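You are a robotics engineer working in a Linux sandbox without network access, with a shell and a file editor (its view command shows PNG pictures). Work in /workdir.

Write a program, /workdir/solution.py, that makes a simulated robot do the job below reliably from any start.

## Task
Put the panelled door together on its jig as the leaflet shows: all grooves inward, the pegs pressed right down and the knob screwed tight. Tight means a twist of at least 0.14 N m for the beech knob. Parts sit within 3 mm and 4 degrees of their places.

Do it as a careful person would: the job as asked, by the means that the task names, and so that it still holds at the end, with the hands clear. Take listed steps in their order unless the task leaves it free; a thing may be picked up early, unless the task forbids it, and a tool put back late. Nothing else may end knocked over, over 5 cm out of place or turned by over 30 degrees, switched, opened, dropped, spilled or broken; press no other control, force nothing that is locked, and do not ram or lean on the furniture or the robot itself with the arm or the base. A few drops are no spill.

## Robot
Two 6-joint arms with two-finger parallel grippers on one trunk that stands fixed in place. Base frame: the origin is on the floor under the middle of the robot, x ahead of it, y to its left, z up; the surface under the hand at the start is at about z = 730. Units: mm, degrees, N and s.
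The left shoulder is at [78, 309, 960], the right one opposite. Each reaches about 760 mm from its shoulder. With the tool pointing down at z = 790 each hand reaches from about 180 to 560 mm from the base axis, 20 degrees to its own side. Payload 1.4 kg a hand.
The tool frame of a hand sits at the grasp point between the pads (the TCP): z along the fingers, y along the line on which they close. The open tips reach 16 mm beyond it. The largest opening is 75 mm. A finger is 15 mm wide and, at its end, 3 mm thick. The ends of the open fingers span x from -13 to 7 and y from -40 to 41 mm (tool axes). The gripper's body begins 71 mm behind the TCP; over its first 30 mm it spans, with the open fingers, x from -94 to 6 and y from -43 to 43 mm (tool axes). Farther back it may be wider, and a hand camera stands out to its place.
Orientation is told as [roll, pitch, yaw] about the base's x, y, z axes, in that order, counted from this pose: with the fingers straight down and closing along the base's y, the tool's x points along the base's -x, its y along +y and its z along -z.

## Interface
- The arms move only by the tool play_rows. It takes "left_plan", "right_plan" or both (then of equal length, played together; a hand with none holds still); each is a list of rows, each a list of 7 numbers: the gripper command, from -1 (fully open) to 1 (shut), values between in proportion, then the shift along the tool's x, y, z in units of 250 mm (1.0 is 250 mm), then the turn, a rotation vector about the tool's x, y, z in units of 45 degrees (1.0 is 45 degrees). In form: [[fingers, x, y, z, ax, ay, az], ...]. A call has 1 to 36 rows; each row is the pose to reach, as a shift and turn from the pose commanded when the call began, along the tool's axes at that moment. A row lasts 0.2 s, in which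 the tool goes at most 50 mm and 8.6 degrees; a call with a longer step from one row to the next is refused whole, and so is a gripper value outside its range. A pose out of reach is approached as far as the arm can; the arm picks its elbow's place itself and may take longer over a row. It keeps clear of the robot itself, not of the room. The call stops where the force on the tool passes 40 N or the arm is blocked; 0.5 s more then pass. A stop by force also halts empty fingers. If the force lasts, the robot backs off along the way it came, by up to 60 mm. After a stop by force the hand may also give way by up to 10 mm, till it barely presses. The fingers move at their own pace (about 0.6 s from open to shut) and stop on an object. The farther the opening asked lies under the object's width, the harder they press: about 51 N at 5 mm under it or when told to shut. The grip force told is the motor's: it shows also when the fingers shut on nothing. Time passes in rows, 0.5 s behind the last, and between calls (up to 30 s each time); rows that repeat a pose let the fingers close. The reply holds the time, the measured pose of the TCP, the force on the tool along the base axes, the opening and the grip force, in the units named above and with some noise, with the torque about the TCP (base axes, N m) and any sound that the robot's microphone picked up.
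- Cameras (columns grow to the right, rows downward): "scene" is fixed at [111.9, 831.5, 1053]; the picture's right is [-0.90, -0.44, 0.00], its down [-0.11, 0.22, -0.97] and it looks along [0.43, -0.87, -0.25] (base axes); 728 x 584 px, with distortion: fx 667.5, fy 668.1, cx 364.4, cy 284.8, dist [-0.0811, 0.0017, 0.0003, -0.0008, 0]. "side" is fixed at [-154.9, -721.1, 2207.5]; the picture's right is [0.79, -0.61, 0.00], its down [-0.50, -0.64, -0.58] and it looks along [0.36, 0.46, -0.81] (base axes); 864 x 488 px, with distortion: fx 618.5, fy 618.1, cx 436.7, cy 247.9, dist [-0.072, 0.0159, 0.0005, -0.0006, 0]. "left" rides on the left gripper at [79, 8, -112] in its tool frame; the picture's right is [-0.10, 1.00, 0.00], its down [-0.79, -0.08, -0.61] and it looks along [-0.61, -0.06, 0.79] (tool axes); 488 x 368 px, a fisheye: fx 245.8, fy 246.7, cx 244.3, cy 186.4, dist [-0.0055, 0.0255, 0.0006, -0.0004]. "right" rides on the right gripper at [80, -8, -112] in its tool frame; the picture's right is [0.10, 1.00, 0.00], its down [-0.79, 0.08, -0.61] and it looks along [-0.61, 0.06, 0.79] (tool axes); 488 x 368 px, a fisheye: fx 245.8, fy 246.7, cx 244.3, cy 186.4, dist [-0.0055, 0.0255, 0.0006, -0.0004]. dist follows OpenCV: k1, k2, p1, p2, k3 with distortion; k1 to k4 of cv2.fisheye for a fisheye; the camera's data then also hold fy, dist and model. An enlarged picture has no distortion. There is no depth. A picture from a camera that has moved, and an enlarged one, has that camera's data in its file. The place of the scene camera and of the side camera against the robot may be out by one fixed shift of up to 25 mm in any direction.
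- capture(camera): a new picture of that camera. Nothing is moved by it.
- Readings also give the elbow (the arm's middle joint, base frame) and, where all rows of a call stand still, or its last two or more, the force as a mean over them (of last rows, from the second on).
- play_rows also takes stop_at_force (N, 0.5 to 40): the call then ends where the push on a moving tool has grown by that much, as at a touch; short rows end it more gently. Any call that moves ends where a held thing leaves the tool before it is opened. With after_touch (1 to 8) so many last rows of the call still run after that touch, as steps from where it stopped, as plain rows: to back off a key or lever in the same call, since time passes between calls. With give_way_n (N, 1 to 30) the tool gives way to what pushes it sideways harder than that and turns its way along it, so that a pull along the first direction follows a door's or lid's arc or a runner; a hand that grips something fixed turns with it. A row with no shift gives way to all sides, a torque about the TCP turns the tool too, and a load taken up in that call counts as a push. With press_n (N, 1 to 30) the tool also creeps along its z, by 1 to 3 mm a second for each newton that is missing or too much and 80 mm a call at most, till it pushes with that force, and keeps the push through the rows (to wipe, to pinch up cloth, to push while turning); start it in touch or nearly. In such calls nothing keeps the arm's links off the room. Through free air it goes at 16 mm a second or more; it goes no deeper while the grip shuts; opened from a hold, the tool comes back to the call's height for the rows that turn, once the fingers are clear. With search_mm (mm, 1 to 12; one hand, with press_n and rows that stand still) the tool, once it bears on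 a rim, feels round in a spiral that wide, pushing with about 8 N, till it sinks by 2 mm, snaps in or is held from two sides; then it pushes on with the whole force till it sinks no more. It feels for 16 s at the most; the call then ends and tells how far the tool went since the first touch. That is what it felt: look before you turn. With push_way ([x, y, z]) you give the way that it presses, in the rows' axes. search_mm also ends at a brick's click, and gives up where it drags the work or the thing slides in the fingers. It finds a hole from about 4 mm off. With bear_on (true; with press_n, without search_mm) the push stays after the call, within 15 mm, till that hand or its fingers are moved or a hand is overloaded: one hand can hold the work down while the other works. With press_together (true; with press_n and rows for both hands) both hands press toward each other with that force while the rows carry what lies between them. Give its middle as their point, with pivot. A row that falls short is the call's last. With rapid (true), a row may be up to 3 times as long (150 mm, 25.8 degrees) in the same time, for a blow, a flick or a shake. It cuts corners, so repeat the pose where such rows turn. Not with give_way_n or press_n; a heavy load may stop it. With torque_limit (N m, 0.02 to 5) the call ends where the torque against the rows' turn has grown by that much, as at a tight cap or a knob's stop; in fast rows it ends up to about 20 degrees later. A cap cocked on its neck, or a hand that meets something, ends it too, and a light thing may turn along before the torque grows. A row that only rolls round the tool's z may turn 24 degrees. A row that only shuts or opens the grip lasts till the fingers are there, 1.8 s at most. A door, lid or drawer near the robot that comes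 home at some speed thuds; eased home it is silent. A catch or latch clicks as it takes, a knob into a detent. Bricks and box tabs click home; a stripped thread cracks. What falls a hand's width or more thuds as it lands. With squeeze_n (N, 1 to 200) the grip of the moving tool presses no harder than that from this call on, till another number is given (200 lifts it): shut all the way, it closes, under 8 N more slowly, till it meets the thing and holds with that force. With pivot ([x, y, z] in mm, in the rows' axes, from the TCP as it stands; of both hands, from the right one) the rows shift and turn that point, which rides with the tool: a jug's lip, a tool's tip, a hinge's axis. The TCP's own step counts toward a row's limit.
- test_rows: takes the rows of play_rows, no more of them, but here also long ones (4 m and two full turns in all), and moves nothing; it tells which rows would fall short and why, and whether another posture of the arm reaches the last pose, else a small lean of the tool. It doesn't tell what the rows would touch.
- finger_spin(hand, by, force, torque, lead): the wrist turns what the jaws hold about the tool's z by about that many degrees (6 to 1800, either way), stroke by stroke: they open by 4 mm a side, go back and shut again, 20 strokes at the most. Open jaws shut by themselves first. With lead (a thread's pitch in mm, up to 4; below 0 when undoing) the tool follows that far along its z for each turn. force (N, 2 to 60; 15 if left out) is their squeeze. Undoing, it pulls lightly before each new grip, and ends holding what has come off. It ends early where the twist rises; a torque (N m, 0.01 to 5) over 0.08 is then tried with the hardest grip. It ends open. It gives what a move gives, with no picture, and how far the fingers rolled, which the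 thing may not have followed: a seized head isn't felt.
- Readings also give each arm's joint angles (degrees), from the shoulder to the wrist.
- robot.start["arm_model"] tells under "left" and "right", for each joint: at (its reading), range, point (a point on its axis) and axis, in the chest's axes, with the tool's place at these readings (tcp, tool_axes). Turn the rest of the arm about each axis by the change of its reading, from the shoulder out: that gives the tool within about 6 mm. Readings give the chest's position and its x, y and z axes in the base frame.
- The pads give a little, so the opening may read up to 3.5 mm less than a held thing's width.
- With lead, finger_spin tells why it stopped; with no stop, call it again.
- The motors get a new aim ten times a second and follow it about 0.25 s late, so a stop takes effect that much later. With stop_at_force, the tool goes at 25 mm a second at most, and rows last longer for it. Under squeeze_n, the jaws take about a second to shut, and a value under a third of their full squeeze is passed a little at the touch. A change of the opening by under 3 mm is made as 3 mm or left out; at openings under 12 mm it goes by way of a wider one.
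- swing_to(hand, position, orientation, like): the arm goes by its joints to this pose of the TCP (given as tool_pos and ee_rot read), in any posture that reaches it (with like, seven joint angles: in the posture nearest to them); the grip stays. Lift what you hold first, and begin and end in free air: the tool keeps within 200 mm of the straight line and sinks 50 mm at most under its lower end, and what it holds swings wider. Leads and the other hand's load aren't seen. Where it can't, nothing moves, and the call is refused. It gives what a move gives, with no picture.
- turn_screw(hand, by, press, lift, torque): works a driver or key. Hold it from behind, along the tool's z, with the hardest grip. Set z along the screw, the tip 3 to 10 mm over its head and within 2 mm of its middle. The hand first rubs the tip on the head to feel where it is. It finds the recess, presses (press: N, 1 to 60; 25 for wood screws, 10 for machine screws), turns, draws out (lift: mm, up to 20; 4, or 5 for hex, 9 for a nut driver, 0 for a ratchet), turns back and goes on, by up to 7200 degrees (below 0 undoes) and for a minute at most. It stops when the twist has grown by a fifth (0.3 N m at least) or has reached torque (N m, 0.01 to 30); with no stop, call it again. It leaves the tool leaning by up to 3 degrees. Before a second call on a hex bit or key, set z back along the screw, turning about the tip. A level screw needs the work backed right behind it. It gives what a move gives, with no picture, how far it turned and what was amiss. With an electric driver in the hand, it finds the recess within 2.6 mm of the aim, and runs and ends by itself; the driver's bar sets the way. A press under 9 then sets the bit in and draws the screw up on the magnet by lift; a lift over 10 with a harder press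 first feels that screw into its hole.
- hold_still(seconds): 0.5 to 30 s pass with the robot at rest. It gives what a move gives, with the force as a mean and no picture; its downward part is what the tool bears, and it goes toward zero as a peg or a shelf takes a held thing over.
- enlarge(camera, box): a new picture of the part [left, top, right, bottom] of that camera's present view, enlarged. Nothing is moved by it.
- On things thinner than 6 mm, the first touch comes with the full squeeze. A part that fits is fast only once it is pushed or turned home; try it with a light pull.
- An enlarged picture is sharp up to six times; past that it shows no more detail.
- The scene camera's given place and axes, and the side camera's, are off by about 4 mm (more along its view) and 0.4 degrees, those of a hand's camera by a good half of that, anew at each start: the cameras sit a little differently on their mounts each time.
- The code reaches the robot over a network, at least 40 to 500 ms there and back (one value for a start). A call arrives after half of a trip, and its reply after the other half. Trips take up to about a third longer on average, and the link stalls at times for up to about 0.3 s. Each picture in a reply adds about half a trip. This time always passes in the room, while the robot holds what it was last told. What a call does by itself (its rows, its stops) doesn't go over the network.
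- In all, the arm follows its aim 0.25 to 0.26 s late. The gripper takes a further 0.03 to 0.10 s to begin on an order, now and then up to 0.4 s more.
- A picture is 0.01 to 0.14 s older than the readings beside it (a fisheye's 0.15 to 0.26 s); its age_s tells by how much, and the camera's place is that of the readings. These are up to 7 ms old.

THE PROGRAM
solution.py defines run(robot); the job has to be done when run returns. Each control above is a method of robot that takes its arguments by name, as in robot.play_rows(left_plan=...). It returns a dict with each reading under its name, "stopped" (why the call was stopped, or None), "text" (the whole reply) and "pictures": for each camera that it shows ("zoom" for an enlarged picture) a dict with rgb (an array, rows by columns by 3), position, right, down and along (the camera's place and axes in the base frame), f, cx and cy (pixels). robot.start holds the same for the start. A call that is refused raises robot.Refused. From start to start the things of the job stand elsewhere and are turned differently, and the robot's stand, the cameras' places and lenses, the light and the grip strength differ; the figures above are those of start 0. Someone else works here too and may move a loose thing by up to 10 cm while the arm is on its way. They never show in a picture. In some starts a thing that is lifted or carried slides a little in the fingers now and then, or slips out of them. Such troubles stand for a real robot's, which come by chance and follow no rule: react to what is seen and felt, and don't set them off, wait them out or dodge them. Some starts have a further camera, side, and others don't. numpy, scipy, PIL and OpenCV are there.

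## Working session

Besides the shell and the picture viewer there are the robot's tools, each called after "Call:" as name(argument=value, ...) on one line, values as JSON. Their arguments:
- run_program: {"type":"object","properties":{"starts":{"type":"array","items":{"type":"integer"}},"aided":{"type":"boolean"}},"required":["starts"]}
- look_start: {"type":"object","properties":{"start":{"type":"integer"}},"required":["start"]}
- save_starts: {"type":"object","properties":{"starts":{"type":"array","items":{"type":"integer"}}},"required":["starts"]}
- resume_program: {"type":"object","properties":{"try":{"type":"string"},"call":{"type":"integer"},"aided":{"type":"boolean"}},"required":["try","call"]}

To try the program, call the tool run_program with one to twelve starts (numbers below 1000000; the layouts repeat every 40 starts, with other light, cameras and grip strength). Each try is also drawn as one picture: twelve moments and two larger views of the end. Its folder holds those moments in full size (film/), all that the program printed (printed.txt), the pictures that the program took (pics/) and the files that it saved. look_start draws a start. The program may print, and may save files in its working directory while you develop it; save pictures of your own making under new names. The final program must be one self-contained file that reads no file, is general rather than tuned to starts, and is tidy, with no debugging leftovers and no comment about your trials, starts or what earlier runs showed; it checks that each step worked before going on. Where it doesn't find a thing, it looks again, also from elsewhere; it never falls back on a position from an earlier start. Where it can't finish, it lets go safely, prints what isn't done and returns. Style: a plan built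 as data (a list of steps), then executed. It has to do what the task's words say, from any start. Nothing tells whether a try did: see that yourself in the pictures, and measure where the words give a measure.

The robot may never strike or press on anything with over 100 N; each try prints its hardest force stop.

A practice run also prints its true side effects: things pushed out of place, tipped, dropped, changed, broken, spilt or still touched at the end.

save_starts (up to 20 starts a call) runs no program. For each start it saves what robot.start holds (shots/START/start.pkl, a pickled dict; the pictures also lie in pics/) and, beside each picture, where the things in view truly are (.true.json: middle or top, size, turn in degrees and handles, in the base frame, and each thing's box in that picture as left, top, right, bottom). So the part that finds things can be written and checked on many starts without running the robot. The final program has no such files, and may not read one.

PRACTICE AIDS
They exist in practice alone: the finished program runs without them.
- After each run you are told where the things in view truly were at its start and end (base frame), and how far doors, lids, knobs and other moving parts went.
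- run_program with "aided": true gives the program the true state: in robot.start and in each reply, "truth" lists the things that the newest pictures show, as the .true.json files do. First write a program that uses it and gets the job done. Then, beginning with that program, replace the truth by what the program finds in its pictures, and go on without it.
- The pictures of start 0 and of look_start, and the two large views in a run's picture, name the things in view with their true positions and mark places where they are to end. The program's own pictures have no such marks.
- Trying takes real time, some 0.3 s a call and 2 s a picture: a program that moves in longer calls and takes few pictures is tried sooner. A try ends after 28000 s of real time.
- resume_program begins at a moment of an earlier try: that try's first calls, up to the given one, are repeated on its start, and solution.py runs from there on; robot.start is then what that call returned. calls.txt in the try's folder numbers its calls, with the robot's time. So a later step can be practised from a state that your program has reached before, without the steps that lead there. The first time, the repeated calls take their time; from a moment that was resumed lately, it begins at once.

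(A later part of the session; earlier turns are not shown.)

```bash
cd /workdir; cat dev/src/3_vision.py dev/src/4_filter.py
```

```text
# ------------------------------------------------------------------ pictures

class View:
    """One picture with its lens, and the part of it that the hand's own gripper leaves free."""

    def __init__(self, picture):
        self.rgb = picture["rgb"]
        self.size = np.array(self.rgb.shape[1::-1])
        self.f = np.array([picture["f"], picture.get("fy", picture["f"])])
        self.centre = np.array([picture["cx"], picture["cy"]])
        self.fisheye = picture.get("model") == "fisheye"
        self.dist = np.array(picture.get("dist", [0, 0, 0, 0]), float)
        u, _, v = np.linalg.svd(np.array([picture["right"], picture["down"], picture["along"]], float).T)
        self.given = pose(picture["position"])
        self.given[:3, :3] = u @ v
        self.wood = self.rgb.astype(np.float32) @ np.float32([0.9, 0.3, -0.45])
        self.free = np.ones(self.rgb.shape[:2], np.uint8)
        self.camera, self.contrast = self.given, 20.0

    def bend(self, angle):
        a2, k = angle * angle, self.dist
        return 1 + a2 * (k[0] + a2 * (k[1] + a2 * (k[2] + a2 * k[3])))

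    def project(self, points):
        if self.fisheye:
            r = np.hypot(points[:, 0], points[:, 1]) + 1e-9
            angle = np.arctan2(r, points[:, 2])
            scale = angle * self.bend(angle) / r
        else:
            scale = 1 / np.maximum(points[:, 2], 1.0)
            scale *= 1 + self.dist[0] * np.minimum((points[:, :2] ** 2).sum(1) * scale ** 2, 1.5)
        return points[:, :2] * scale[:, None] * self.f + self.centre

    def rays(self, pixels):
        u = (pixels - self.centre) / self.f
        if not self.fisheye:
            return unit(np.c_[u, np.ones(len(u))])
        angle = r = np.hypot(*u.T) + 1e-9
        for _ in range(5):
            angle = r / self.bend(angle)
        return np.c_[u * (np.sin(angle) / r)[:, None], np.cos(angle)]

    def shows(self, points, margin=4, masked=True):
        """Pixels of points in the camera's frame, and which of them are in sight."""
        px = self.project(points)
        ok = (points[:, 2] > 0.42 * np.linalg.norm(points, axis=1)) & ((px > margin) & (px < self.size - 1 - margin)).all(1)
        if masked:
            ok[ok] = self.free[px[ok, 1].round().astype(int), px[ok, 0].round().astype(int)] > 0
        return px, ok

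    def hide_gripper(self, mount, gap):
        slabs = [np.r_[a, b] for sign in (-1, 1) for c in [finger_corners(gap, sign)] for a, b in zip(c, c[1:])]
        slabs += [np.array(list(itertools.product((-94, 8), (y, y + 23), (-59, -100)))) for y in (-46, -23, 0, 23)]
        for corners in slabs:
            hull = cv2.convexHull(self.project(apply(inv(mount), corners)).clip(-5000, 5000).round().astype(np.int32))
            cv2.fillConvexPoly(self.free, hull, 0)
        self.free = cv2.erode(self.free, np.ones((3, 3), np.uint8), iterations=int(2 + self.f[0] / 130))

    def sample(self, image, pixels):
        p = pixels.astype(np.float32)
        return cv2.remap(image, p[..., 0], p[..., 1], cv2.INTER_CUBIC, borderMode=cv2.BORDER_REPLICATE)

    def edge_profiles(self, pixels, normals, reach):
        """Steps along each normal, and by how many percent the picture gets lighter across each step."""
        steps = np.arange(-reach - 1.25, reach + 1.3, 0.5)
        along = np.c_[normals[:, 1], -normals[:, 0]]
        line = pixels[:, None] + steps[:, None] * normals[:, None]
        level = sum(self.sample(self.wood, line + k * along[:, None]) for k in (-1.3, 0, 1.3)) / 3
        return (steps[3:] + steps[:-3]) / 2, (level[:, 3:] - level[:, :-3]) * 100 / (level.mean(1, keepdims=True).clip(0) + 15)


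def plan_map(views, grid, screens, local_contrast=False):
    """The pictures laid on a level grid of points: 1 where it is light, -1 where dark, 0 where unseen.

    With local_contrast, light means lighter than the ground nearby, which holds in a shadow too.
    """
    total, weight = np.zeros(grid.shape[:2], np.float32), np.full(grid.shape[:2], 1e-9, np.float32)
    for view in views:
        local = apply(inv(view.camera), grid.reshape(-1, 3))
        px, ok = view.shows(local)
        steep = (view.camera[2, 3] - grid[0, 0, 2]) / np.linalg.norm(local, axis=1)
        ok &= steep > 0.7 * local_contrast
        ok[ok] = cast(screens, view.camera[:3, 3], unit(local[ok]) @ view.camera[:3, :3].T)[2] < 0
        if ok.sum() > 500:
            seen = ok.reshape(total.shape)
            level = np.maximum(view.sample(view.wood, px.clip(-1e4, 1e4).reshape(*total.shape, 2)), 0) + 5
            if local_contrast:
                ground = cv2.erode(np.where(seen, cv2.blur(level, (5, 5)), np.float32(999)), np.ones((41, 41)))
                signed = (np.log(level / ground) - 0.55) / 0.25
            else:
                dark, light = np.percentile(level[seen], (8, 95))
                signed = 4 * (level - dark) / max(light - dark, 0.6 * dark) - 2
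            w = seen * steep.reshape(total.shape) ** 10
            total += w * signed.clip(-1, 1)
            weight += w
    return total / weight


def level_grid(xs, ys, z, step):
    x, y = np.meshgrid(np.arange(*xs, step), np.arange(*ys, step), indexing="ij")
    return np.dstack([x, y, np.full(x.shape, float(z))])


def footprint(shape, T, grid, grow=0.0):
    """Which grid points lie under the shape at pose T."""
    p = apply(inv(T), grid.reshape(-1, 3))[:, None, :2]
    inside = (p > shape.boxes[:, :2, 0] - grow) & (p < shape.boxes[:, :2, 1] + grow)
    return inside.all(2).any(1).reshape(grid.shape[:2])


def best_match(image, grid, radius, yaws, zones):
    """The score and pose at which a pattern fits the plan map best.

    zones(patch, T) gives, for the pattern at pose T, pairs of a sign (1 for light) and the patch's points in that zone.
    """
    step = grid[1, 0, 0] - grid[0, 0, 0]
    half = step * math.ceil(radius / step)
    patch = level_grid((-half, half + 1), (-half, half + 1), 0, step)
    found = []
    for yaw in yaws:
        pattern = zones(patch, flat(0, 0, yaw))
        kernel = sum(sign * zone / zone.sum() for sign, zone in pattern) / len(pattern)
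        score = cv2.filter2D(image, -1, kernel.astype(np.float32), borderType=cv2.BORDER_CONSTANT)
        i, j = np.unravel_index(score.argmax(), score.shape)
        found.append((score[i, j], flat(*grid[i, j, :2], yaw)))
    return max(found, key=lambda match: match[0])


def board_zones(patch, T):
    """Light table beside the board, dark between its ends, the light stile and fence, the dark work area."""
    x, y, _ = apply(inv(T), patch).transpose(2, 0, 1)
    y = np.abs(y)
    return [(1, (np.abs(x) < 150) & (y > 405) & (y < 445)), (-1, (np.abs(x) < 170) & (y > 330) & (y < 398)),
            (1, (x > 178) & (x < 210) & (y < 400)), (1, (x > 50) & (x < 100) & (y < 170)),
            (-1, (x > -170) & (x < 45) & (y < 170)), (-1, (x > 0) & (x < 45) & (y < 170)),
            (-1, (x > 40) & (x < 170) & (y > 176) & (y < 205))]


def part_zones(shape):
    """A light footprint within a dark rim."""
    return lambda patch, T: [(1, footprint(shape, T, patch)),
                             (-1, footprint(shape, T, patch, 10) & ~footprint(shape, T, patch, 2))]


def box_hits(boxes, origin, ways):
    """For each ray and box the distance to it (inf for a miss) and the axis of the face that is hit."""
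    t = (boxes - origin[:, None]) / np.where(np.abs(ways) < 1e-9, 1e-9, ways)[:, None, :, None]
    near, far = np.minimum(t[..., 0], t[..., 1]), np.maximum(t[..., 0], t[..., 1]).min(2)
    enter = near.max(2)
    return np.where((enter < far) & (enter > 0), enter, np.inf), near.argmax(2)


def cast(things, origin, ways, skip=None):
    """Distance, tone and index of what each ray meets first; beyond the board lies the light table."""
    depth, tone, which = np.full(len(ways), np.inf), np.full(len(ways), TOP), np.full(len(ways), -1)
    for k, thing in enumerate(things):
        if k == skip:
            continue
        back = inv(thing.pose())
        start, local = apply(back, origin), ways @ back[:3, :3].T
        i = np.nonzero(box_hits(thing.shape.bounds[None], start, local)[0][:, 0] < depth)[0]
        reach, axis = box_hits(thing.shape.boxes, start, local[i])
        box, row = reach.argmin(1), np.arange(len(i))
        nearer = reach[row, box] < depth[i]
        i, box, row = i[nearer], box[nearer], row[nearer]
        depth[i], which[i] = reach[row, box], k
        tone[i] = thing.shape.tones[box, (axis[row, box] == 2).astype(int)]
    return depth, tone, which


class Edges:
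    """Edge points of one body in one view, with picture normals that point from dark to light.

    Sharp points lie right against the dark; the others have a side face of unknown brightness beside them.
    """

    def __init__(self, view, body, points, normals, sharp):
        self.view, self.body, self.points, self.normals, self.sharp = view, body, points, normals, sharp
        self.found = self.strength = None

    def linearise(self):
        """Pixels, their change along the normals for a twist of the body, and pixels per mm."""
        world = apply(self.body.pose(), self.points)
        local = apply(inv(self.view.camera), world)
        px = self.view.project(local)
        slope = np.stack([((self.view.project(local + 0.01 * axis) - px) * self.normals).sum(1) / 0.01
                          for axis in self.view.camera[:3, :3]], 1)
        return px, np.c_[slope, np.cross(world, slope)], np.linalg.norm(slope, axis=1)

    def search(self, reach):
        px = self.view.project(apply(inv(self.view.camera) @ self.body.pose(), self.points))
        steps, rise = self.view.edge_profiles(px, self.normals, reach)
        k = (rise * np.exp(-0.4 * (steps / reach) ** 2))[:, 1:-1].argmax(1) + 1
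        before, peak, after = (rise[np.arange(len(k)), k + d] for d in (-1, 0, 1))
        offset = 0.25 * (before - after) / np.minimum(before - 2 * peak + after, -1e-6)
        self.found = (px * self.normals).sum(1) + steps[k] + offset.clip(-0.5, 0.5)
        self.strength = np.where(np.abs(offset) < 0.5, peak, 0)


def picture_normals(view, local, ways):
    along = unit(view.project(local + 0.1 * ways) - view.project(local))
    return np.c_[-along[:, 1], along[:, 0]]


def seen_at(view, things, pixels, skip=None):
    return cast(things, view.camera[:3, 3], view.rays(pixels) @ view.camera[:3, :3].T, skip)[:2]


def box_edges(view, things, wanted):
    """The edges of the wanted things where the camera should see a light top against something darker."""
    pieces = []
    for k, thing in enumerate(things):
        if thing in wanted and not thing.shape.round:
            T = inv(view.camera) @ thing.pose()
            local = apply(T, thing.shape.edges)
            px, ok = view.shows(local)
            normals = picture_normals(view, local[ok], thing.shape.edge_ways[ok] @ T[:3, :3].T)
            pieces.append((np.full(ok.sum(), k), thing.shape.edges[ok], np.linalg.norm(local[ok], axis=1), normals, px[ok]))
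    if not pieces:
        return []
    owner, points, distance, normals, px = map(np.concatenate, zip(*pieces))
    (depth0, tone0), (depth1, tone1) = (seen_at(view, things, px + offset * normals) for offset in (-0.04, 0.04))
    on_edge = np.minimum(np.abs(depth0 - distance), np.abs(depth1 - distance)) < 1.2
    dark, light = np.minimum(tone0, tone1), np.maximum(tone0, tone1)
    normals *= np.sign(tone1 - tone0)[:, None]
    i = np.nonzero(on_edge & (dark >= 0) & (dark < TOP) & (light == TOP))[0]
    below, above = (seen_at(view, things, px[i] + offset * normals[i])[1] for offset in (-2.5, 2.5))
    sharp = np.zeros(len(owner), bool)
    sharp[i] = (below == DARK) & (dark[i] == DARK)
    i = i[(above == TOP) & (below != TOP)]
    return [Edges(view, things[k], points[j], normals[j], sharp[j]) for k in np.unique(owner[i]) for j in [i[owner[i] == k]]]


def marked_edges(view, things, body, points, ways, outward, tone, skip=None, masked=True):
    """Outline points of something of this tone that show against the opposite tone."""
    T = inv(view.camera) @ body.pose()
    local = apply(T, points)
    px, ok = view.shows(local, masked=masked)
    normals = picture_normals(view, local, ways @ T[:3, :3].T)
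    normals *= np.sign(((view.project(local + 0.1 * outward @ T[:3, :3].T) - px) * normals).sum(1))[:, None]
    for offset in (0.3, 3.0):
        depth, behind = seen_at(view, things, px + offset * normals, skip)
        ok &= (behind == TOP - tone) & (depth > np.linalg.norm(local, axis=1) - 1.5 * offset - 1)
    return [Edges(view, body, points[ok], normals[ok] * (1 if tone == DARK else -1), ok[ok])] if ok.any() else []


def round_outline(shape, eye):
    """Points, directions and outward normals of the outline of a turned part seen from eye."""
    axis = unit(np.array([0, 0, shape.height / 2]) - eye)
    a = unit(np.cross(axis, (0.6, 0.8, 0.01)))
    rays = shape.skin - eye
    plane = np.c_[rays @ a, rays @ np.cross(axis, a)] / (rays @ axis)[:, None]
    loop = shape.skin[cv2.convexHull((plane * 1000).astype(np.float32), returnPoints=False).ravel()]
    ways = np.roll(loop, -1, 0) - loop
    run = np.r_[0, np.cumsum(np.linalg.norm(ways, axis=1))]
    at = np.arange(0, run[-1], 2.0)
    k = np.searchsorted(run, at, "right") - 1
    points = loop[k] + unit(ways[k]) * (at - run[k])[:, None]
    outward = unit(np.cross(ways[k], points - eye))
    return points, unit(ways[k]), outward * np.sign((outward * (points - loop.mean(0))).sum(1))[:, None]


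def expected_edges(view, things, wanted):
    edges = box_edges(view, things, wanted)
    for k, thing in enumerate(things):
        if thing in wanted and thing.shape.round:
            outline = round_outline(thing.shape, apply(inv(thing.pose()), view.camera[:3, 3]))
            edges += marked_edges(view, things, thing, *outline, thing.shape.tone, skip=k)
        elif thing in wanted and thing.shape.holes:
            points = np.concatenate([ring(r, z, 16, x, y) for x, y, z, r in thing.shape.holes])
            outward = np.tile(ring(1, 0), (len(thing.shape.holes), 1))
            edges += marked_edges(view, things, thing, points, np.cross((0, 0, 1), outward), outward, DARK)
    return edges


def finger_edges(view, things, hand):
    points, ways, outward = [], [], []
    for sign, (line, out) in itertools.product((-1, 1), zip(FINGER_OUTLINES, (-1, 1))):
        ends = np.array(line, float) * (1, sign, 1)
        points.append(np.linspace(*ends, 8))
        ways.append(np.tile(unit(ends[1] - ends[0]), (8, 1)))
        outward.append(np.tile((0, sign * out, 0), (8, 1)))
    return marked_edges(view, things, hand, *map(np.concatenate, (points, ways, outward)), DARK, masked=False)


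# ------------------------------------------------------------------ what is known of the world

LYING = (1, 1, 0, 0, 0, 1)    # how a thing that lies flat can move
JOINT_TYPICAL = np.array([10, 30, 85, 65, 90, 0], float)
# Spread of each joint's error in degrees: offset, gain, sag, slow drift and play.
JOINT_ERRORS = np.array([[2.2] * 6, [0.5] * 6, [0, 0.6, 0.6, 0.6, 0.3, 0], [0.12] * 6, [0.04, 0.04, 0.04, 0.08, 0.08, 0.1]])
< truncated lines 293-311 >
... T):
        super().__init__(T)
        self.kind, self.shape = kind, SHAPES[kind]
        self.hand = self.goal = None
        self.fixed = self.lost = False

    def pose(self):
        return self.T if self.hand is None else self.hand.pose() @ self.T

    def jacobian(self, size):
        A = np.zeros((6, size)) if self.hand is None else self.hand.jacobian(size)
        A[:, self.index] += adjoint(self.pose())
        return A


class ArmModel:
    """Where an arm's tool and camera truly are, given its joint readings."""

    def __init__(self, world, side, tool, camera):
        self.world, self.side = world, side
        self.shoulder = pose((60, 300 * side, 960))
        self.given_mount = inv(tool) @ camera
        self.root = world.add(Frame(self.shoulder), [1.2] * 3 + [0.15] * 3)
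        self.mount = world.add(Frame(self.given_mount), [2.0] * 3 + [0.25] * 3)
        self.errors, self.index = np.zeros_like(JOINT_ERRORS), None
        world.add(self, JOINT_ERRORS.ravel())
        self.q, self.gap, self.tool = inverse(side, tool), 75.0, None

    def shift(self, d):
        self.errors = self.errors + d.reshape(-1, 6)
        self.tool = None

    def basis(self, q):
        T, points, axes = chain(self.side, q)
        lever = np.cross(apply(T, (-44, 0, -110)) - points, (0, 0, -1))
        sag = (lever * axes).sum(1) / 300 - (0, 1.2, 0.8, 0, 0, 0)
        return np.array([np.ones(6), (q - JOINT_TYPICAL) / 100, sag, np.ones(6), np.ones(6)])

    def stand(self):
        return self.world.base.T @ self.root.T @ inv(self.shoulder)

    def joint_errors(self, q):
        return (self.errors * self.basis(q)).sum(0)

    def pose_at(self, q):
        return self.stand() @ forward(self.side, q + self.joint_errors(q))

    def pose(self):
        if self.tool is None:
            self.tool = self.pose_at(self.q)
        return self.tool

    def camera(self):
        return self.pose() @ self.mount.T

    def joints_for(self, T):
        """The joint readings at which the tool is truly at T, or None."""
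        q = inverse(self.side, inv(self.stand()) @ T)
        return None if q is None else q - self.joint_errors(q - self.errors[0])

    def jacobian(self, size):
        A, stand, basis = np.zeros((6, size)), self.stand(), self.basis(self.q)
        _, points, axes = chain(self.side, self.q + (self.errors * basis).sum(0))
        axes = axes @ stand[:3, :3].T * RAD
        twists = np.c_[np.cross(apply(stand, points), axes), axes].T
        A[:, self.index] = np.tile(twists, len(basis)) * basis.ravel()
        A[:, self.world.base.index] = adjoint(self.world.base.T)
        A[:, self.root.index] = adjoint(self.world.base.T @ self.root.T)
        return A

    def camera_jacobian(self, size):
        A = self.jacobian(size)
        A[:, self.mount.index] += adjoint(self.camera())
        return A

    def set_reading(self, tool):
        q = inverse(self.side, tool)
        if q is not None:
            travel = np.abs(q - self.q).sum()
            for row, length in ((3, 80.0), (4, 1.0)):
                keep = math.exp(-travel / length)
                self.errors[row] *= keep
                self.world.blur(self.index[6 * row:6 * row + 6], JOINT_ERRORS[row] * math.sqrt(1 - keep ** 2), keep)
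            self.q, self.tool = q, None


class World:
    """A Kalman filter over the robot's stand, the arms' errors and the poses of all things."""

    def __init__(self):
        self.blocks, self.things, self.P = [], [], np.zeros((0, 0))
        self.random = np.random.default_rng(0)
        self.base = self.add(Frame(np.eye(4)), [15, 15, 3, 0.05, 0.05, 1.5])
        self.board, self.jig = self.add_thing("board", np.eye(4), 0), self.add_thing("jig", np.eye(4), 0)
        self.board.fixed = self.jig.fixed = True
        self.base.shape = SHAPES["pedestal"]

    def add(self, item, sigma):
        size, sigma = len(self.P), np.asarray(sigma, float)
        item.index = np.arange(size, size + len(sigma))
        self.P = np.pad(self.P, (0, len(sigma)))
        self.P[item.index, item.index] = sigma ** 2
        self.blocks.append(item)
        return item

    def add_thing(self, kind, T, sigma):
        self.things.append(self.add(Thing(kind, T), np.multiply(sigma, LYING)))
        return self.things[-1]

    def blur(self, index, sigma, keep=1.0):
        self.P[index] *= keep
        self.P[:, index] *= keep
        self.P[index, index] += np.asarray(sigma, float) ** 2

    def put(self, thing, T, sigma, hand=None):
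        """Start a thing's estimate afresh at T."""
        thing.hand, thing.lost = hand, False
        thing.T = T if hand is None else inv(hand.pose()) @ T
        self.blur(thing.index, sigma, 0.0)

    def disturb(self, thing, mm):
        """A lying thing may have been pushed by about this much."""
        self.blur(thing.index, np.multiply((mm, mm, 0, 0, 0, min(mm * 100 / thing.shape.length, 2 * mm)), LYING))

    def shift(self, d):
        for item in self.blocks:
            item.shift(d[item.index])

    def known(self):
        return [thing for thing in self.things if not thing.lost]

    def align(self, edges, A, P):
        """Search widely for the twist A x that lays these edges on the picture; give x and what is left of P."""
        lever = np.array([1, 1, 1, 200, 200, 200])[:, None]
        variance, axes = np.linalg.eigh((lever * A) @ P @ (lever * A).T)
        change = P @ (lever * A).T @ axes / np.sqrt(variance.clip(1e-6))    # of x, for one sigma along each axis
        lines = [e.linearise() for e in edges]
        J = np.concatenate([line[1] for line in lines]) @ A @ change
        width = np.percentile(np.linalg.norm(J, axis=1), 80)
        if width < 0.7:
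            return np.zeros(len(P)), P
        reach = round(min(3.5 * width + 2, 45))
        rise = np.concatenate([e.view.edge_profiles(line[0], e.normals, reach)[1] for e, line in zip(edges, lines)])
        rise = (rise / max(np.percentile(rise.max(1), 60), 5)).clip(0, 1) ** 2
        keep = self.random.permutation(len(J))[:350]
        J, rise, best = J[keep], rise[keep], np.zeros((1, 6))
        for jitter in (1.1, 0.5, 0.25, 0.12, 0.06, 0.03):
            blur = max(0.4 * jitter * width, 0.6)
            wide = cv2.dilate(rise, np.ones((1, 2 * int(2 * blur) + 1), np.uint8))
            wide = np.pad(cv2.GaussianBlur(wide, (0, 1), 2 * blur), ((0, 0), (1, 1)))
            trials = np.r_[best, best[np.arange(1500) % len(best)] + jitter * self.random.normal(size=(1500, 6))]
            column = (2 * (trials @ J.T + reach) + 1.5).clip(0, wide.shape[1] - 1).astype(int)
            score = wide[np.arange(len(J)), column].sum(1) * 40 / (len(J) + 20) - 0.25 * (trials ** 2).sum(1)
            best = trials[np.argsort(-score)[:40]]
        return change @ best[0], P - change @ change.T

    def normal_equations(self, arm, edges, scale):
        """Information and gradient of the robust edge fit."""
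        size = len(self.P)
        eye, H, b = arm.camera_jacobian(size), np.zeros((size, size)), np.zeros(size)
        for e in edges:
            px, J, per_mm = e.linearise()
            miss = (px * e.normals).sum(1) - e.found
            noise = np.hypot(0.3, 0.25 * per_mm) * np.where(e.sharp, 1, 2.5)
            weight = (e.strength / e.view.contrast).clip(0, 1) ** 2 / (1 + (miss / (scale * noise)) ** 2) ** 2
            weight /= noise ** 2 * (2 + len(miss) / 25)
            A = e.body.jacobian(size) - eye
            H += A.T @ (J.T @ (J * weight[:, None])) @ A
            b += A.T @ (J.T @ (weight * miss))
        return H, b

    def fit(self, arm, views, offset=(0, 0)):
        """Take in one look of an arm's camera. The search starts offset by so many mm. Gives each thing's agreement."""
        size, things, wide = len(self.P), self.known(), views[0]
        for view in views:
            view.free[:] = 1
            view.hide_gripper(arm.mount.T, arm.gap)

        def gather(view):
            fingers = finger_edges(view, things, arm) if arm.gap > 74 else []
            return expected_edges(view, things + [self.base], things), fingers

        def advance(step):
            self.shift(step)
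            total[:] += step
            for view in views:
                view.camera = arm.camera()

        total, P = np.zeros(size), self.P
        A = arm.camera_jacobian(size)[:2]
        advance(P @ A.T @ np.linalg.solve(A @ P @ A.T, offset))
        edges, fingers = gather(wide)
        groups = [([e for e in edges if e.body.hand is None], self.board)] + [([e], e.body) for e in fingers + edges]
        for group, body in groups:
            if sum(len(e.points) for e in group) >= 8:
                step, P = self.align(group, body.jacobian(size) - arm.camera_jacobian(size), P)
                advance(step)
        H = np.zeros((size, size))
        for used, reach, scales in ((views[:1], 4, (6, 4, 3)), (views, 3, (4, 3, 2.5)), (views, 2, (2.5, 2.5))):
            edges = [e for view in used for e in sum(gather(view), [])]
            for e in edges:
                e.search(round(max(reach, 0.6 * reach * e.view.f[0] / wide.f[0])))
            for view in used:
                view.contrast = max(6, 0.5 * np.percentile(np.concatenate([[0]] + [e.strength for e in edges if e.view is view]), 70))
            for scale in scales:
                H, b = self.normal_equations(arm, edges, scale)
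                advance(self.P @ np.linalg.solve(np.eye(size) + H @ self.P, H @ total - b) - total)
        P = self.P @ np.linalg.inv(np.eye(size) + H @ self.P)
        self.P = (P + P.T) / 2
        self.edges = edges
        return {thing: Agreement([e for e in edges if e.body is thing]) for thing in things}

    def first_fit(self, arm, views):
        """Fit an arm's first look, searching from several offsets. Tells whether the jig was recognised."""
        before, results = self.save(), []
        for offset in itertools.product((0, -30, 30), (0, -40, 40)):
            fits = self.fit(arm, views, offset)
            results.append((sum(fit.hits - 0.5 * fit.count for fit in fits.values()), offset))
            self.restore(before)
        fits = self.fit(arm, views, max(results)[1])
        found = fits[self.jig].count > 30 and fits[self.jig].share > 0.8 and fits[self.board].hits > 35
        if not found:
            self.restore(before)
        return found

    def take_in(self, arm, views):
        """Fit a look; things that don't fit where they were get a wider search, or are given up as lost."""
        before = self.save()
        fits = self.fit(arm, views)
        doubtful = [t for t, fit in fits.items() if fit.poor and not t.fixed and t.hand is None]
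        if doubtful:
            found = {t: self.settle(t, views, t.T, 4) for t in doubtful}
            self.restore(before)
            for thing, (fit, T) in found.items():
                if fit.good and fit.hits > fits[thing].hits:
                    self.put(thing, T, np.multiply(1.5, LYING))
                elif fits[thing].share < 0.3 and fits[thing].count > 40:
                    thing.lost = True
            fits = self.fit(arm, views)
        return fits

    def save(self):
        return self.P.copy(), [dict(vars(item)) for item in self.blocks]

    def restore(self, saved):
        self.P = saved[0].copy()
        for item, fields in zip(self.blocks, saved[1]):
            vars(item).update(fields)

    def settle(self, thing, views, T, sigma):
        """Try a lying thing near pose T in views whose cameras are known; gives the agreement and the pose."""
        trial = Thing(thing.kind, T)
        things = [t for t in self.known() if t is not thing] + [trial]
        for spread in (sigma, 1.0):
            edges = [e for view in views for e in expected_edges(view, things + [self.base], [trial])]
            if edges:
                prior = np.diag(np.multiply((spread, spread, 0, 0, 0, spread * 100 / max(trial.shape.length, 100)), LYING) ** 2)
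                trial.shift(self.align(edges, adjoint(trial.T), prior)[0])
        for e in edges:
            e.search(3)
        return Agreement(edges), trial.T

    def find_board(self, views):
        """A first guess at the board: a dark rectangle on the light table."""
        grid = level_grid((160, 800), (-650, 650), 750, 5)
        _, T = best_match(plan_map(views, grid, [self.base]), grid, 480, range(-20, 21, 2), board_zones)
        self.base.T = inv(moved(T, z=750))

    def find_lost(self, views):
        """Search these views for the things that are lost, the largest first."""
        grid = level_grid((-200, 200), (-430, 430), 15, 2)
        image = plan_map(views, grid, [self.base], True) * footprint(self.board.shape, np.eye(4), grid)
        for thing in sorted(self.things, key=lambda t: (t.lost, -t.shape.length * t.shape.width)):
            if thing.lost and thing.kind != "peg":
                yaws = [0] if thing.shape.round else range(0, 180, 5)
                untried, results = np.ones(image.shape, bool), []
                for _ in range(3):
                    score, T = best_match(image * untried, grid, thing.shape.length / 2 + 20, yaws, part_zones(thing.shape))
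                    if score > (0.35 if thing.shape.round else 0.55):
                        untried &= ~footprint(thing.shape, T, grid)
                        results += [self.settle(thing, views, T @ flat(0, 0, turn), 4) for turn in range(0, 360, 540 - thing.shape.period)]
                results = [(fit, T) for fit, T in results if fit.good and fit.sides > 2 + (thing.shape.length < 300)]
                if results:
                    self.put(thing, max(results, key=lambda r: r[0].share)[1], np.multiply(1.5, LYING))
            if not thing.lost and thing is not self.board and thing.hand is None:
                image[footprint(thing.shape, thing.T, grid, 3)] = -0.3


class Agreement:
    """How well a thing's expected edges were found: in all, and on the worst of the sides in sight."""

    def __init__(self, edges):
        hits, side = [np.zeros(0, bool)], [np.zeros(0, int)]
        for e in edges:
            px, J, per_mm = e.linearise()
            near = np.abs((px * e.normals).sum(1) - e.found) < np.where(e.sharp, 0.5, 2.0) + 0.7 * per_mm
            x, y = (J[:, :3] @ e.body.pose()[:3, :2]).T
            hits.append(near & (e.strength > 0.35 * e.view.contrast))
            side.append(np.where(np.abs(x) > np.abs(y), x > 0, 2 + (y > 0)))
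        hits, side = np.concatenate(hits), np.concatenate(side)
        shares = [hits[side == k].mean() for k in range(4) if (side == k).sum() >= 5]
        self.count, self.hits, self.sides = len(hits), hits.sum(), len(shares)
        self.share = self.hits / max(self.count, 1)
        self.worst = min(shares, default=self.share)
        self.good = self.count >= 15 and self.share > 0.7 and self.worst > 0.35
        self.poor = self.count >= 25 and (self.share < 0.6 or self.worst < 0.2)
```

```bash
cd /workdir; sed -n 1,32p dev/src/4_filter.py; cat dev/src/5_arm.py dev/src/6_job.py
```

```text
# ------------------------------------------------------------------ what is known of the world

LYING = (1, 1, 0, 0, 0, 1)    # how a thing that lies flat can move
JOINT_TYPICAL = np.array([10, 30, 85, 65, 90, 0], float)
# Spread of each joint's error in degrees: offset, gain, sag, slow drift and play.
JOINT_ERRORS = np.array([[2.2] * 6, [0.5] * 6, [0, 0.6, 0.6, 0.6, 0.3, 0], [0.12] * 6, [0.04, 0.04, 0.04, 0.08, 0.08, 0.1]])


class Frame:
    """A pose that the filter estimates."""

    def __init__(self, T):
        self.T, self.index = T, None

    def pose(self):
        return self.T

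    def shift(self, d):
        self.T = self.T @ pose(d[:3], d[3:])


class Thing(Frame):
    """A part or a fixture. While a hand holds it, T is its pose in that hand's tool frame."""

    def __init__(self, kind, T):
        super().__init__(T)
        self.kind, self.shape = kind, SHAPES[kind]
        self.hand = self.goal = None
        self.fixed = self.lost = False

    def pose(self):

# ------------------------------------------------------------------ moving an arm

# The joints stick by about this many degrees. A fading shake of that size lets them settle on their aim.
STICTION = np.array([0.3, 0.72, -0.6, 0.6, 0.66, 0.52])
SETTLING_BIAS = np.array([-0.05, 0.02, 0.15, -0.05, -0.06, -0.08])
PARKED = (270, 420, 1000)


class Trouble(Exception):
    """A step did not go as planned."""


def hand_points(gap):
    """Points on the fingers, the gripper's body and the camera, in the tool frame, with a radius each."""
    points = []
    for sign in (-1, 1):
        sections = finger_corners(gap, sign)
        for a, b in zip(sections, sections[1:]):
            for corners in np.linspace(a, b, 2, endpoint=False):
                count = 2 + int((corners[2, 0] - corners[0, 0]) / 14)
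                points += [np.linspace(corners[k], corners[k + 2], count) for k in (0, 1)]
    fingers = np.concatenate(points)
    body = np.array(list(itertools.product((-94, -60, -26, 8), (-45, 0, 45), (-60, -100))))
    balls = np.array([(79, 0, -118, 28), (45, 0, -118, 12), (-44, 0, -130, 32), (-44, 0, -180, 38), (-44, 0, -240, 45)])
    return np.r_[fingers, body, balls[:, :3]], np.r_[np.zeros(len(fingers)), np.full(len(body), 3), balls[:, 3]]


def distances(shape, T, points):
    """Signed distance of each point to a shape at pose T."""
    p = apply(inv(T), points)[:, None]
    beyond = np.maximum(shape.boxes[:, :, 0] - p, p - shape.boxes[:, :, 1])
    return (np.linalg.norm(np.maximum(beyond, 0), axis=2) + np.minimum(beyond.max(2), 0)).min(1)


def blend(A, B, count):
    """Poses on the straight way from A (left out) to B."""
    turn = turn_of(inv(A) @ B)
    out = []
    for s in np.arange(1, count + 1) / count:
        T = A @ pose(turn=turn * s)
        T[:3, 3] = A[:3, 3] + s * (B[:3, 3] - A[:3, 3])
        out.append(T)
    return out


def rows_between(A, B, mm, degrees):
    return max(1, math.ceil(max(np.linalg.norm(A[:3, 3] - B[:3, 3]) / mm, np.linalg.norm(turn_of(inv(A) @ B)) / degrees)))


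class Arm(ArmModel):
    """One arm: its moves, its looks and what it may bump into."""

    def __init__(self, robot, world, name):
        start = robot.start
        tool = from_reading(start[name + "_tool_pos"], start[name + "_ee_rot"])
        super().__init__(world, 1 if name == "left" else -1, tool, View(start["pictures"][name]).given)
        self.robot, self.name = robot, name
        self.command, self.grip, self.load, self.reply = None, -1.0, None, start

    # -- what is possible

    def reach(self, T, margin=2.0):
        """Joint readings for T if the arm can comfortably get there, else None."""
        q = self.joints_for(T)
        if q is not None and q[2] > 24 and (q > JOINT_LIMITS[:, 0] + margin).all() and (q < JOINT_LIMITS[:, 1] - margin).all():
            return q
        return None

    def room(self, points, radii, things):
        """The least distance of these balls from the pedestal, the leaflet and the things, given as (shape, pose)."""
        x, y, z = points.T
        leaflet = np.maximum(0.89 * (196 + 0.51 * z - x), np.maximum(np.abs(y) - 400, z - 260))
        least = min((leaflet - radii).min(), (distances(SHAPES["pedestal"], self.world.base.T, points) - radii).min() - 4)
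        low = z - radii < 60
        for shape, T in things:
            if low.any() and np.linalg.norm(points[low] - T[:3, 3], axis=1).min() < shape.length + shape.width:
                least = min(least, (distances(shape, T, points[low]) - radii[low]).min())
        return least

    def clearance(self, T, gap, things):
        points, radii = hand_points(gap)
        return self.room(apply(T, points), radii, things)

    def obstacles(self, *but):
        return [(t.shape, t.T) for t in self.world.known() if t.hand is None and t is not self.world.board and t not in but]

    def carried_points(self):
        points, radii = hand_points(self.gap)
        if self.load is not None:
            points = np.r_[points, apply(self.load.T, self.load.shape.edges[::2])]
        return points, np.pad(radii, (0, len(points) - len(radii)))

    # -- the robot's calls

    def note(self, reply):
        self.reply, self.gap = reply, reply[self.name + "_finger_gap"]
        self.set_reading(from_reading(reply[self.name + "_tool_pos"], reply[self.name + "_ee_rot"]))
        return reply

    def play(self, joints, **options):
        """Run through these joint positions, a row each. After a stop, the aim is no longer known."""
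        if self.command is None:
            self.resume()
        poses, last = [], self.command
        for q in joints:
            T = forward(self.side, q)
            poses += blend(last, T, rows_between(last, T, 45, 8))
            last = T
        for k in range(0, len(poses), 36):
            steps = [inv(self.command) @ T for T in poses[k:k + 36]]
            self.command = self.command @ steps[-1]
            if self.send([(D[:3, 3], turn_of(D)) for D in steps], **options)["stopped"]:
                self.command = None
                raise Trouble(f"the {self.name} arm was stopped: {self.reply['stopped']}")

    def send(self, steps, **options):
        rows = [[self.grip, *(np.divide(shift, 250).tolist()), *(np.divide(turn, 45).tolist())] for shift, turn in steps]
        return self.note(self.robot.play_rows(**{self.name + "_plan": rows}, **options))

    def resume(self):
        """Make the arm's aim known again, by aiming at where it stands."""
        T = forward(self.side, self.q)
        place, angles = to_reading(T)
        self.note(self.robot.swing_to(hand=self.name, position=place, orientation=angles))
        self.command = T

    def set_gap(self, gap, **options):
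        self.grip = float(np.clip(1 - gap / 37.5, -1, 1))
        self.send([(np.zeros(3), np.zeros(3))] * 2, **options)

    # -- moves in the board's frame

    def line(self, A, B, mm):
        joints = [self.joints_for(T) for T in blend(A, B, rows_between(A, B, mm, mm / 2.5))]
        if any(q is None for q in joints):
            raise Trouble(f"the {self.name} arm can't reach that far")
        return joints

    def shaken(self, q, rows=10, size=2.4):
        return [q - SETTLING_BIAS + STICTION * a * (-1) ** k for k, a in enumerate(np.linspace(size, 0.7, rows))] + [q - SETTLING_BIAS]

    def slide(self, T, mm=6.0):
        """Go straight to T, so many mm a row."""
        self.play(self.line(self.pose(), T, mm) + [self.joints_for(T)])

    def settle(self, T, tolerance=1.0, tries=3, lead=()):
        """Come to rest at T. Gives the error that is left, in mm."""
        q, trim = self.line(T, T, 1)[0], np.zeros(6)
        for _ in range(tries):
            self.play([*lead, *self.shaken(q + trim)])
            error = np.linalg.norm(self.pose()[:3, 3] - T[:3, 3])
            if error < tolerance:
                break
            trim, lead = (trim + 0.7 * (q - self.q)).clip(-1, 1), ()
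        return error

    def raised(self, T, height, points):
        """T lifted till the lowest of these points is that high, and drawn in toward the shoulder if it must be."""
        up = moved(T, z=max(0.0, height - apply(T, points)[:, 2].min()))
        inward = unit((self.world.base.T @ self.shoulder)[:2, 3] - T[:2, 3])
        return next((U for back in range(0, 60, 4) for U in [moved(up, *(back * inward))] if self.reach(U, 0) is not None), None)

    def route(self, T):
        """Joint positions that lead to T: straight up, across by the joints as low as is clear, straight down."""
        here, (points, radii), things = self.pose(), self.carried_points(), self.obstacles()
        best = None
        for height in (16, 34, 50, 75, 110, 150):
            start, end = self.raised(here, height, points), self.raised(T, height, points)
            if start is None or end is None:
                continue
            q0, q1 = self.joints_for(start), self.joints_for(end)
            count = max(rows_between(start, end, 22, 6), math.ceil(np.abs(q1 - q0).max() / 7))
            across = [q0 + (q1 - q0) * (0.5 - 0.5 * math.cos(s)) for s in np.linspace(0, math.pi, math.ceil(1.25 * count) + 1)]
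            placed = [apply(self.pose_at(q), points) for q in across]
            least = [min(self.room(p, radii, things), p[:, 2].min()) for p in placed]
            spare = min(np.subtract(least, np.minimum(11, np.linspace(least[0], least[-1], len(least)) + 3 * (height > 40))))
            spare = min(spare, min(least) - (11 if height < 40 else 0))
            if best is None or spare > best[0]:
                best = spare, self.line(here, start, 10) + across + [q1] + self.line(end, T, 8)
            if spare > -3.5 * (height > 40):
                return best[1]
        if best is None or best[0] < -8:
            raise Trouble(f"the {self.name} arm finds no clear way")
        return best[1]

    def travel(self, T):
        self.play(self.route(T) + [self.joints_for(T)])

    def park(self):
        T = self.world.base.T @ moved(TOOL_DOWN, PARKED[0], PARKED[1] * self.side, PARKED[2])
        if np.linalg.norm(self.pose()[:3, 3] - T[:3, 3]) > 50:
            self.travel(T)

    # -- looking

    def shoot(self, details=()):
        """A picture of the hand's camera, and enlarged ones around these points."""
        wide = View(self.robot.capture(camera=self.name)["pictures"][self.name])
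        self.set_reading(wide.given @ inv(self.given_mount))
        views = [wide]
        for point in details:
            px = wide.project(apply(inv(self.camera()), [point]))[0]
            corner = (px - 100).clip(0, wide.size - 200).round().astype(int).tolist()
            reply = self.robot.enlarge(camera=self.name, box=corner + [c + 200 for c in corner])
            views.append(View(reply["pictures"]["zoom"]))
        return views

    def look(self, *details):
        self.views = self.shoot(details)
        return self.world.take_in(self, self.views)

    def viewpoint(self, point, distance, yaws):
        """The best tool pose from which the camera sees this point clear of the fingers, with its cost."""
        options = []
        for (rank, yaw), pitch, lean in itertools.product(enumerate(yaws), (10, 0, -12, -25), (0, -15, 15)):
            T = flat(0, 0, yaw) @ pose(turn=(0, pitch, 0)) @ pose(turn=(lean, 0, 0)) @ TOOL_DOWN
            T[:3, 3] = point - apply(T, self.mount.T[:3, 3] + distance * unit(np.array([-0.25, 0, 1])))
            q = self.reach(T, 6)
            eye = apply(T, self.mount.T[:3, 3])
            if q is not None and q[2] > 40 and self.clearance(T, 75, self.obstacles()) > 15:
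                hidden = cast([self.world.base], eye, unit(point + ring(25, 0, 4) - eye))[2].max() >= 0
                options.append((rank + abs(pitch - 5) / 8 + abs(lean) / 6 + abs(q[0] - 15) / 25 + 20 * hidden, T))
        return min(options, key=lambda option: option[0], default=(math.inf, None))


# ------------------------------------------------------------------ the job

KIT = ["knob stile", "middle rail", "end rail", "end rail", "long muntin", "short muntin",
       "long panel", "long panel", "short panel", "short panel", "knob"]


class Job:
    def __init__(self, robot):
        self.robot, self.world = robot, World()
        self.arms = [Arm(robot, self.world, name) for name in ("left", "right")]

    def use(self, arm):
        """Give this arm the board for itself."""
        for other in self.arms:
            if other is not arm:
                other.park()
        return arm

    def inspect(self, point, distance=200, yaws=(0, 90, -90), details=()):
        """Look at a point with whichever hand sees it best."""
        point = np.asarray(point, float)
        options = [(*arm.viewpoint(point, distance, yaws), arm) for arm in self.arms]
        _, T, arm = min(options, key=lambda option: option[0])
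        if T is None:
            raise Trouble("no hand can see that place")
        self.use(arm).travel(T)
        return arm, arm.look(*details)

    def find_jig(self):
        world = self.world
        views = {name: View(picture) for name, picture in self.robot.start["pictures"].items()}
        for arm in self.arms:
            views[arm.name].hide_gripper(arm.mount.T, arm.gap)
        world.find_board(views.values())
        world.add_thing("hinge stile", flat(69, 0, 90), 1)
        for arm in self.arms:
            look = [views[arm.name]]
            for y in (100, 0, 200, None):
                if world.first_fit(arm, look):
                    break
                T = None if y is None else arm.viewpoint(np.array([30, y * arm.side, 0]), 370, (0, 45, -45))[1]
                if T is None:
                    raise Trouble("the jig was not found")
                self.use(arm).travel(T)
                look = arm.shoot()
        for kind in KIT:
            world.add_thing(kind, np.eye(4), 0).lost = True
        for x, y in PEG_RACK:
            world.add_thing("peg", flat(x, y, 0, 2), 0.7)

    def search(self, near=(0, 300)):
        """Look over the board, from that place outward, till every part is found."""
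        spots = sorted(((0, y) for y in (305, 100, -100, -305)), key=lambda spot: abs(spot[1] - near[1]))
        views = []
        for (x, y), distance, yaws in [(spot, 325, (90, -90, 0)) for spot in spots] + [(spot, 270, (0, 45, -45)) for spot in spots]:
            if not any(thing.lost for thing in self.world.things):
                return
            arm, _ = self.inspect((x, y, 10), distance, yaws)
            views += arm.views
            self.world.find_lost(views[-2:])
        missing = [thing.kind for thing in self.world.things if thing.lost]
        if missing:
            raise Trouble("not found: " + ", ".join(missing))
```

```bash
cd /workdir; cat dev/harness.py dev/dbg.py dev/ed.py solution.py; cat /tmp/t8.py
```

```text
"""Development wrapper: logs calls, saves overlays and snapshots for resume_program."""
import os,sys,time,pickle,copy
os.environ.setdefault('OMP_NUM_THREADS','1')
import numpy as np
import core,dbg
from core import *
np.set_printoptions(precision=2,suppress=True,linewidth=200)
class Tap:
    def __init__(s,robot): s.r=robot;s.start=robot.start;s.Refused=robot.Refused;s.n=0;s.t=0;s.log=[];s.truth=robot.start.get('truth')
    def __getattr__(s,k):
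        f=getattr(s.r,k)
        def g(**kw):
            s.n+=1;r=f(**kw);s.t=r.get('time',s.t)
            if r.get('truth'): s.truth=r['truth']
            s.log.append((s.n,k,kw,{a:b for a,b in r.items() if a!='pictures'}))
            if r.get('stopped') or 'sound' in str(r.get('text','')).lower() or 'heard' in str(r.get('text','')).lower(): print('   !!',s.n,k,r.get('stopped'),[l for l in r['text'].split('\n') if 'sound' in l.lower() or 'heard' in l.lower()])
            return r
        return g
TAP=None
def say(*a): print(f'[{TAP.n} {TAP.t:.0f}s]',*a,flush=True)
def ab(k): return ''.join(w[0] for w in k.split())
def fmt(T): return '(%.2f %.2f %.2f | %.2f %.2f %.2f)'%(*T[:3,3],*turn_of(T@flat(0,0,-yaw_of(T)))[:2],yaw_of(T))
def dump(job,name):
    objs=[job]+job.arms;keep=[o.robot for o in objs];rep=[(a.reply,getattr(a,'views',None)) for a in job.arms];ed=job.world.__dict__.pop('edges',None)
    for o in objs: o.robot=None
    for a in job.arms: a.reply={k:v for k,v in a.reply.items() if k!='pictures'};a.views=None
    sh={t:t.shape for t in job.world.things}
    for t in sh: t.shape=None
    pickle.dump(job,open(name,'wb'))
    for t in sh: t.shape=sh[t]
    for o,k in zip(objs,keep): o.robot=k
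    for a,(r,v) in zip(job.arms,rep): a.reply,a.views=r,v
    job.world.edges=ed
def snap(job,tag=''):
    dump(job,f'snap_{TAP.n}.pkl');say('SNAP',tag)
def load(path,robot=None):
    job=pickle.load(open(path,'rb'))
    for o in [job]+job.arms: o.robot=robot
    for t in job.world.things: t.shape=SHAPES[t.kind]
    return job
VERBOSE=True;OVERLAY=True
_look=core.Arm.look
def look(self,*d):
    T0=self.pose();f=_look(self,*d);D=self.pose()[:3,3]-T0[:3,3]
    bad=' '.join(f'{ab(k.kind)}:{v.count}/{v.share:.2f}/{v.worst:.1f}' for k,v in f.items() if v.count>15 and (v.share<.8 or v.worst<.6 or k is self.load) and k.kind!='board')
    if VERBOSE: say('  look',self.name[0],'tool',fmt(self.pose()@TOOL_DOWN),'corr',D,bad,('load '+fmt(self.load.pose())) if self.load else '')
    if OVERLAY: dbg.save(dbg.overlay(self.world,self,self.views,1.3),f'look_{TAP.n:04d}.jpg')
    return f
core.Arm.look=look
def tap(robot,n=0):
    global TAP
    TAP=Tap(robot);TAP.n=n;return TAP
def finish():
    pickle.dump(TAP.log,open('log.pkl','wb'))
def things(job):
    for t in job.world.things[2:]: print('  ',t.kind,'LOST' if t.lost else fmt(t.pose()))
import numpy as np, cv2
from PIL import Image
import core
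def overlay(world,arm,views,k=1.5):
    out=[]
    for v in views:
        im=cv2.resize(v.rgb,None,fx=k,fy=k,interpolation=cv2.INTER_CUBIC)
        for e in world.edges:
            if e.view is not v: continue
            px,J,pm=e.linearise();r=(px*e.normals).sum(1)-e.found
            for p,a,s,m in zip(px,r,e.strength,pm):
                q=np.round((p+.5)*k-.5).astype(int);ok=abs(a)<.4+.4*m and s>.5*v.contrast
                im[max(q[1],0):q[1]+2,max(q[0],0):q[0]+2]=(0,255,0) if ok else (255,0,0)
        out.append(im)
    H=max(i.shape[0] for i in out)
    return np.hstack([np.pad(i,((0,H-i.shape[0]),(0,0),(0,0))) for i in out])
def save(im,f): Image.fromarray(im).save(f)
LAYOUT=[('hinge stile',69,0,90),('knob stile',147,0,90),('end rail',62,222,0),('end rail',62,362,0),('middle rail',62,292,0),('long muntin',-76,290,90),('short muntin',-138,270,90),('long panel',128,-285,90),('long panel',41,-285,90),('short panel',-48,-232,90),('short panel',-48,-349,90),('knob',-128,-372,0)]
import json,glob,os
def pic(f):
    p=json.load(open(f[:-4]+'.json'));p['rgb']=np.array(Image.open(f).convert('RGB'));return p
def looks(run):
    out=[]
    for f in sorted(glob.glob(f'/workdir/runs/{run}/pics/*.png'),key=lambda f:int(os.path.basename(f).split('_')[0])):
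        n,c=os.path.basename(f)[:-4].split('_')[:2]
        if int(n)==0: continue
        if c=='zoom': out[-1][2].append(f)
        else: out.append((int(n),c,[f]))
    return out
def sub(f,*pairs):
    p='/workdir/dev/src/'+f;import glob;p=glob.glob(p+'*')[0];s=open(p).read()
    for a,b in zip(pairs[::2],pairs[1::2]):
        assert s.count(a)==1,(s.count(a),a)
        s=s.replace(a,b)
    open(p,'w').write(s)
def between(f,a,b,new):
    import glob;p=glob.glob('/workdir/dev/src/'+f+'*')[0];s=open(p).read();assert s.count(a)==1,(s.count(a),a);i=s.index(a);j=s.index(b,i+len(a)) if b else len(s);open(p,'w').write(s[:i]+new+s[j:])
import sys;sys.path.insert(0,'/workdir/dev')
from harness import *
def run(robot):
    r=tap(robot);job=Job(r)
    try:
        job.find_jig();say('jig',fmt(inv(job.world.base.T)));job.search();things(job);snap(job,'survey')
    finally: finish()
import sys;sys.path.insert(0,'/workdir/dev')
from core import *
import pickle,dbg,core
np.set_printoptions(precision=1,suppress=True,linewidth=170)
run=sys.argv[1];s=int(run.split('start')[1])
class R: start=pickle.load(open(f'shots/{s}/start.pkl','rb'))
job=Job(R);job.find_jig();W=job.world;views=[];ims=[]
st=W.settle
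def settle(thing,v,T,sg):
    f,T2=st(thing,v,T,sg)
    if thing.lost and len(sys.argv)>2: print('     try',thing.kind,T[:2,3],round(yaw_of(T)),'->',T2[:2,3],f.count,round(f.share,2),round(f.worst,2),f.sides)
    return f,T2
W.settle=settle
for n,c,fs in dbg.looks(run):
    a=job.arms[c=='right'];v=View(dbg.pic(fs[0]));a.set_reading(v.given@inv(a.given_mount));W.take_in(a,[v]);views.append(v);W.find_lost(views[-2:])
    print(n,c,'lost:',[t.kind for t in W.things if t.lost]);ims.append((plan_map(views[-2:],level_grid((-200,200),(-430,430),15,2),[W.base],True)*127+128).astype(np.uint8)[::-1,::-1])
    if not any(t.lost for t in W.things): break
print(' '.join(f'{t.kind}{t.T[:2,3]}{yaw_of(t.T):.0f}' for t in W.things[2:14]))
ims=(ims+[ims[0]*0]*8)[:8];dbg.save(np.vstack([np.hstack(ims[:4]),np.hstack(ims[4:])]),f'/tmp/m_{s}.png')
```

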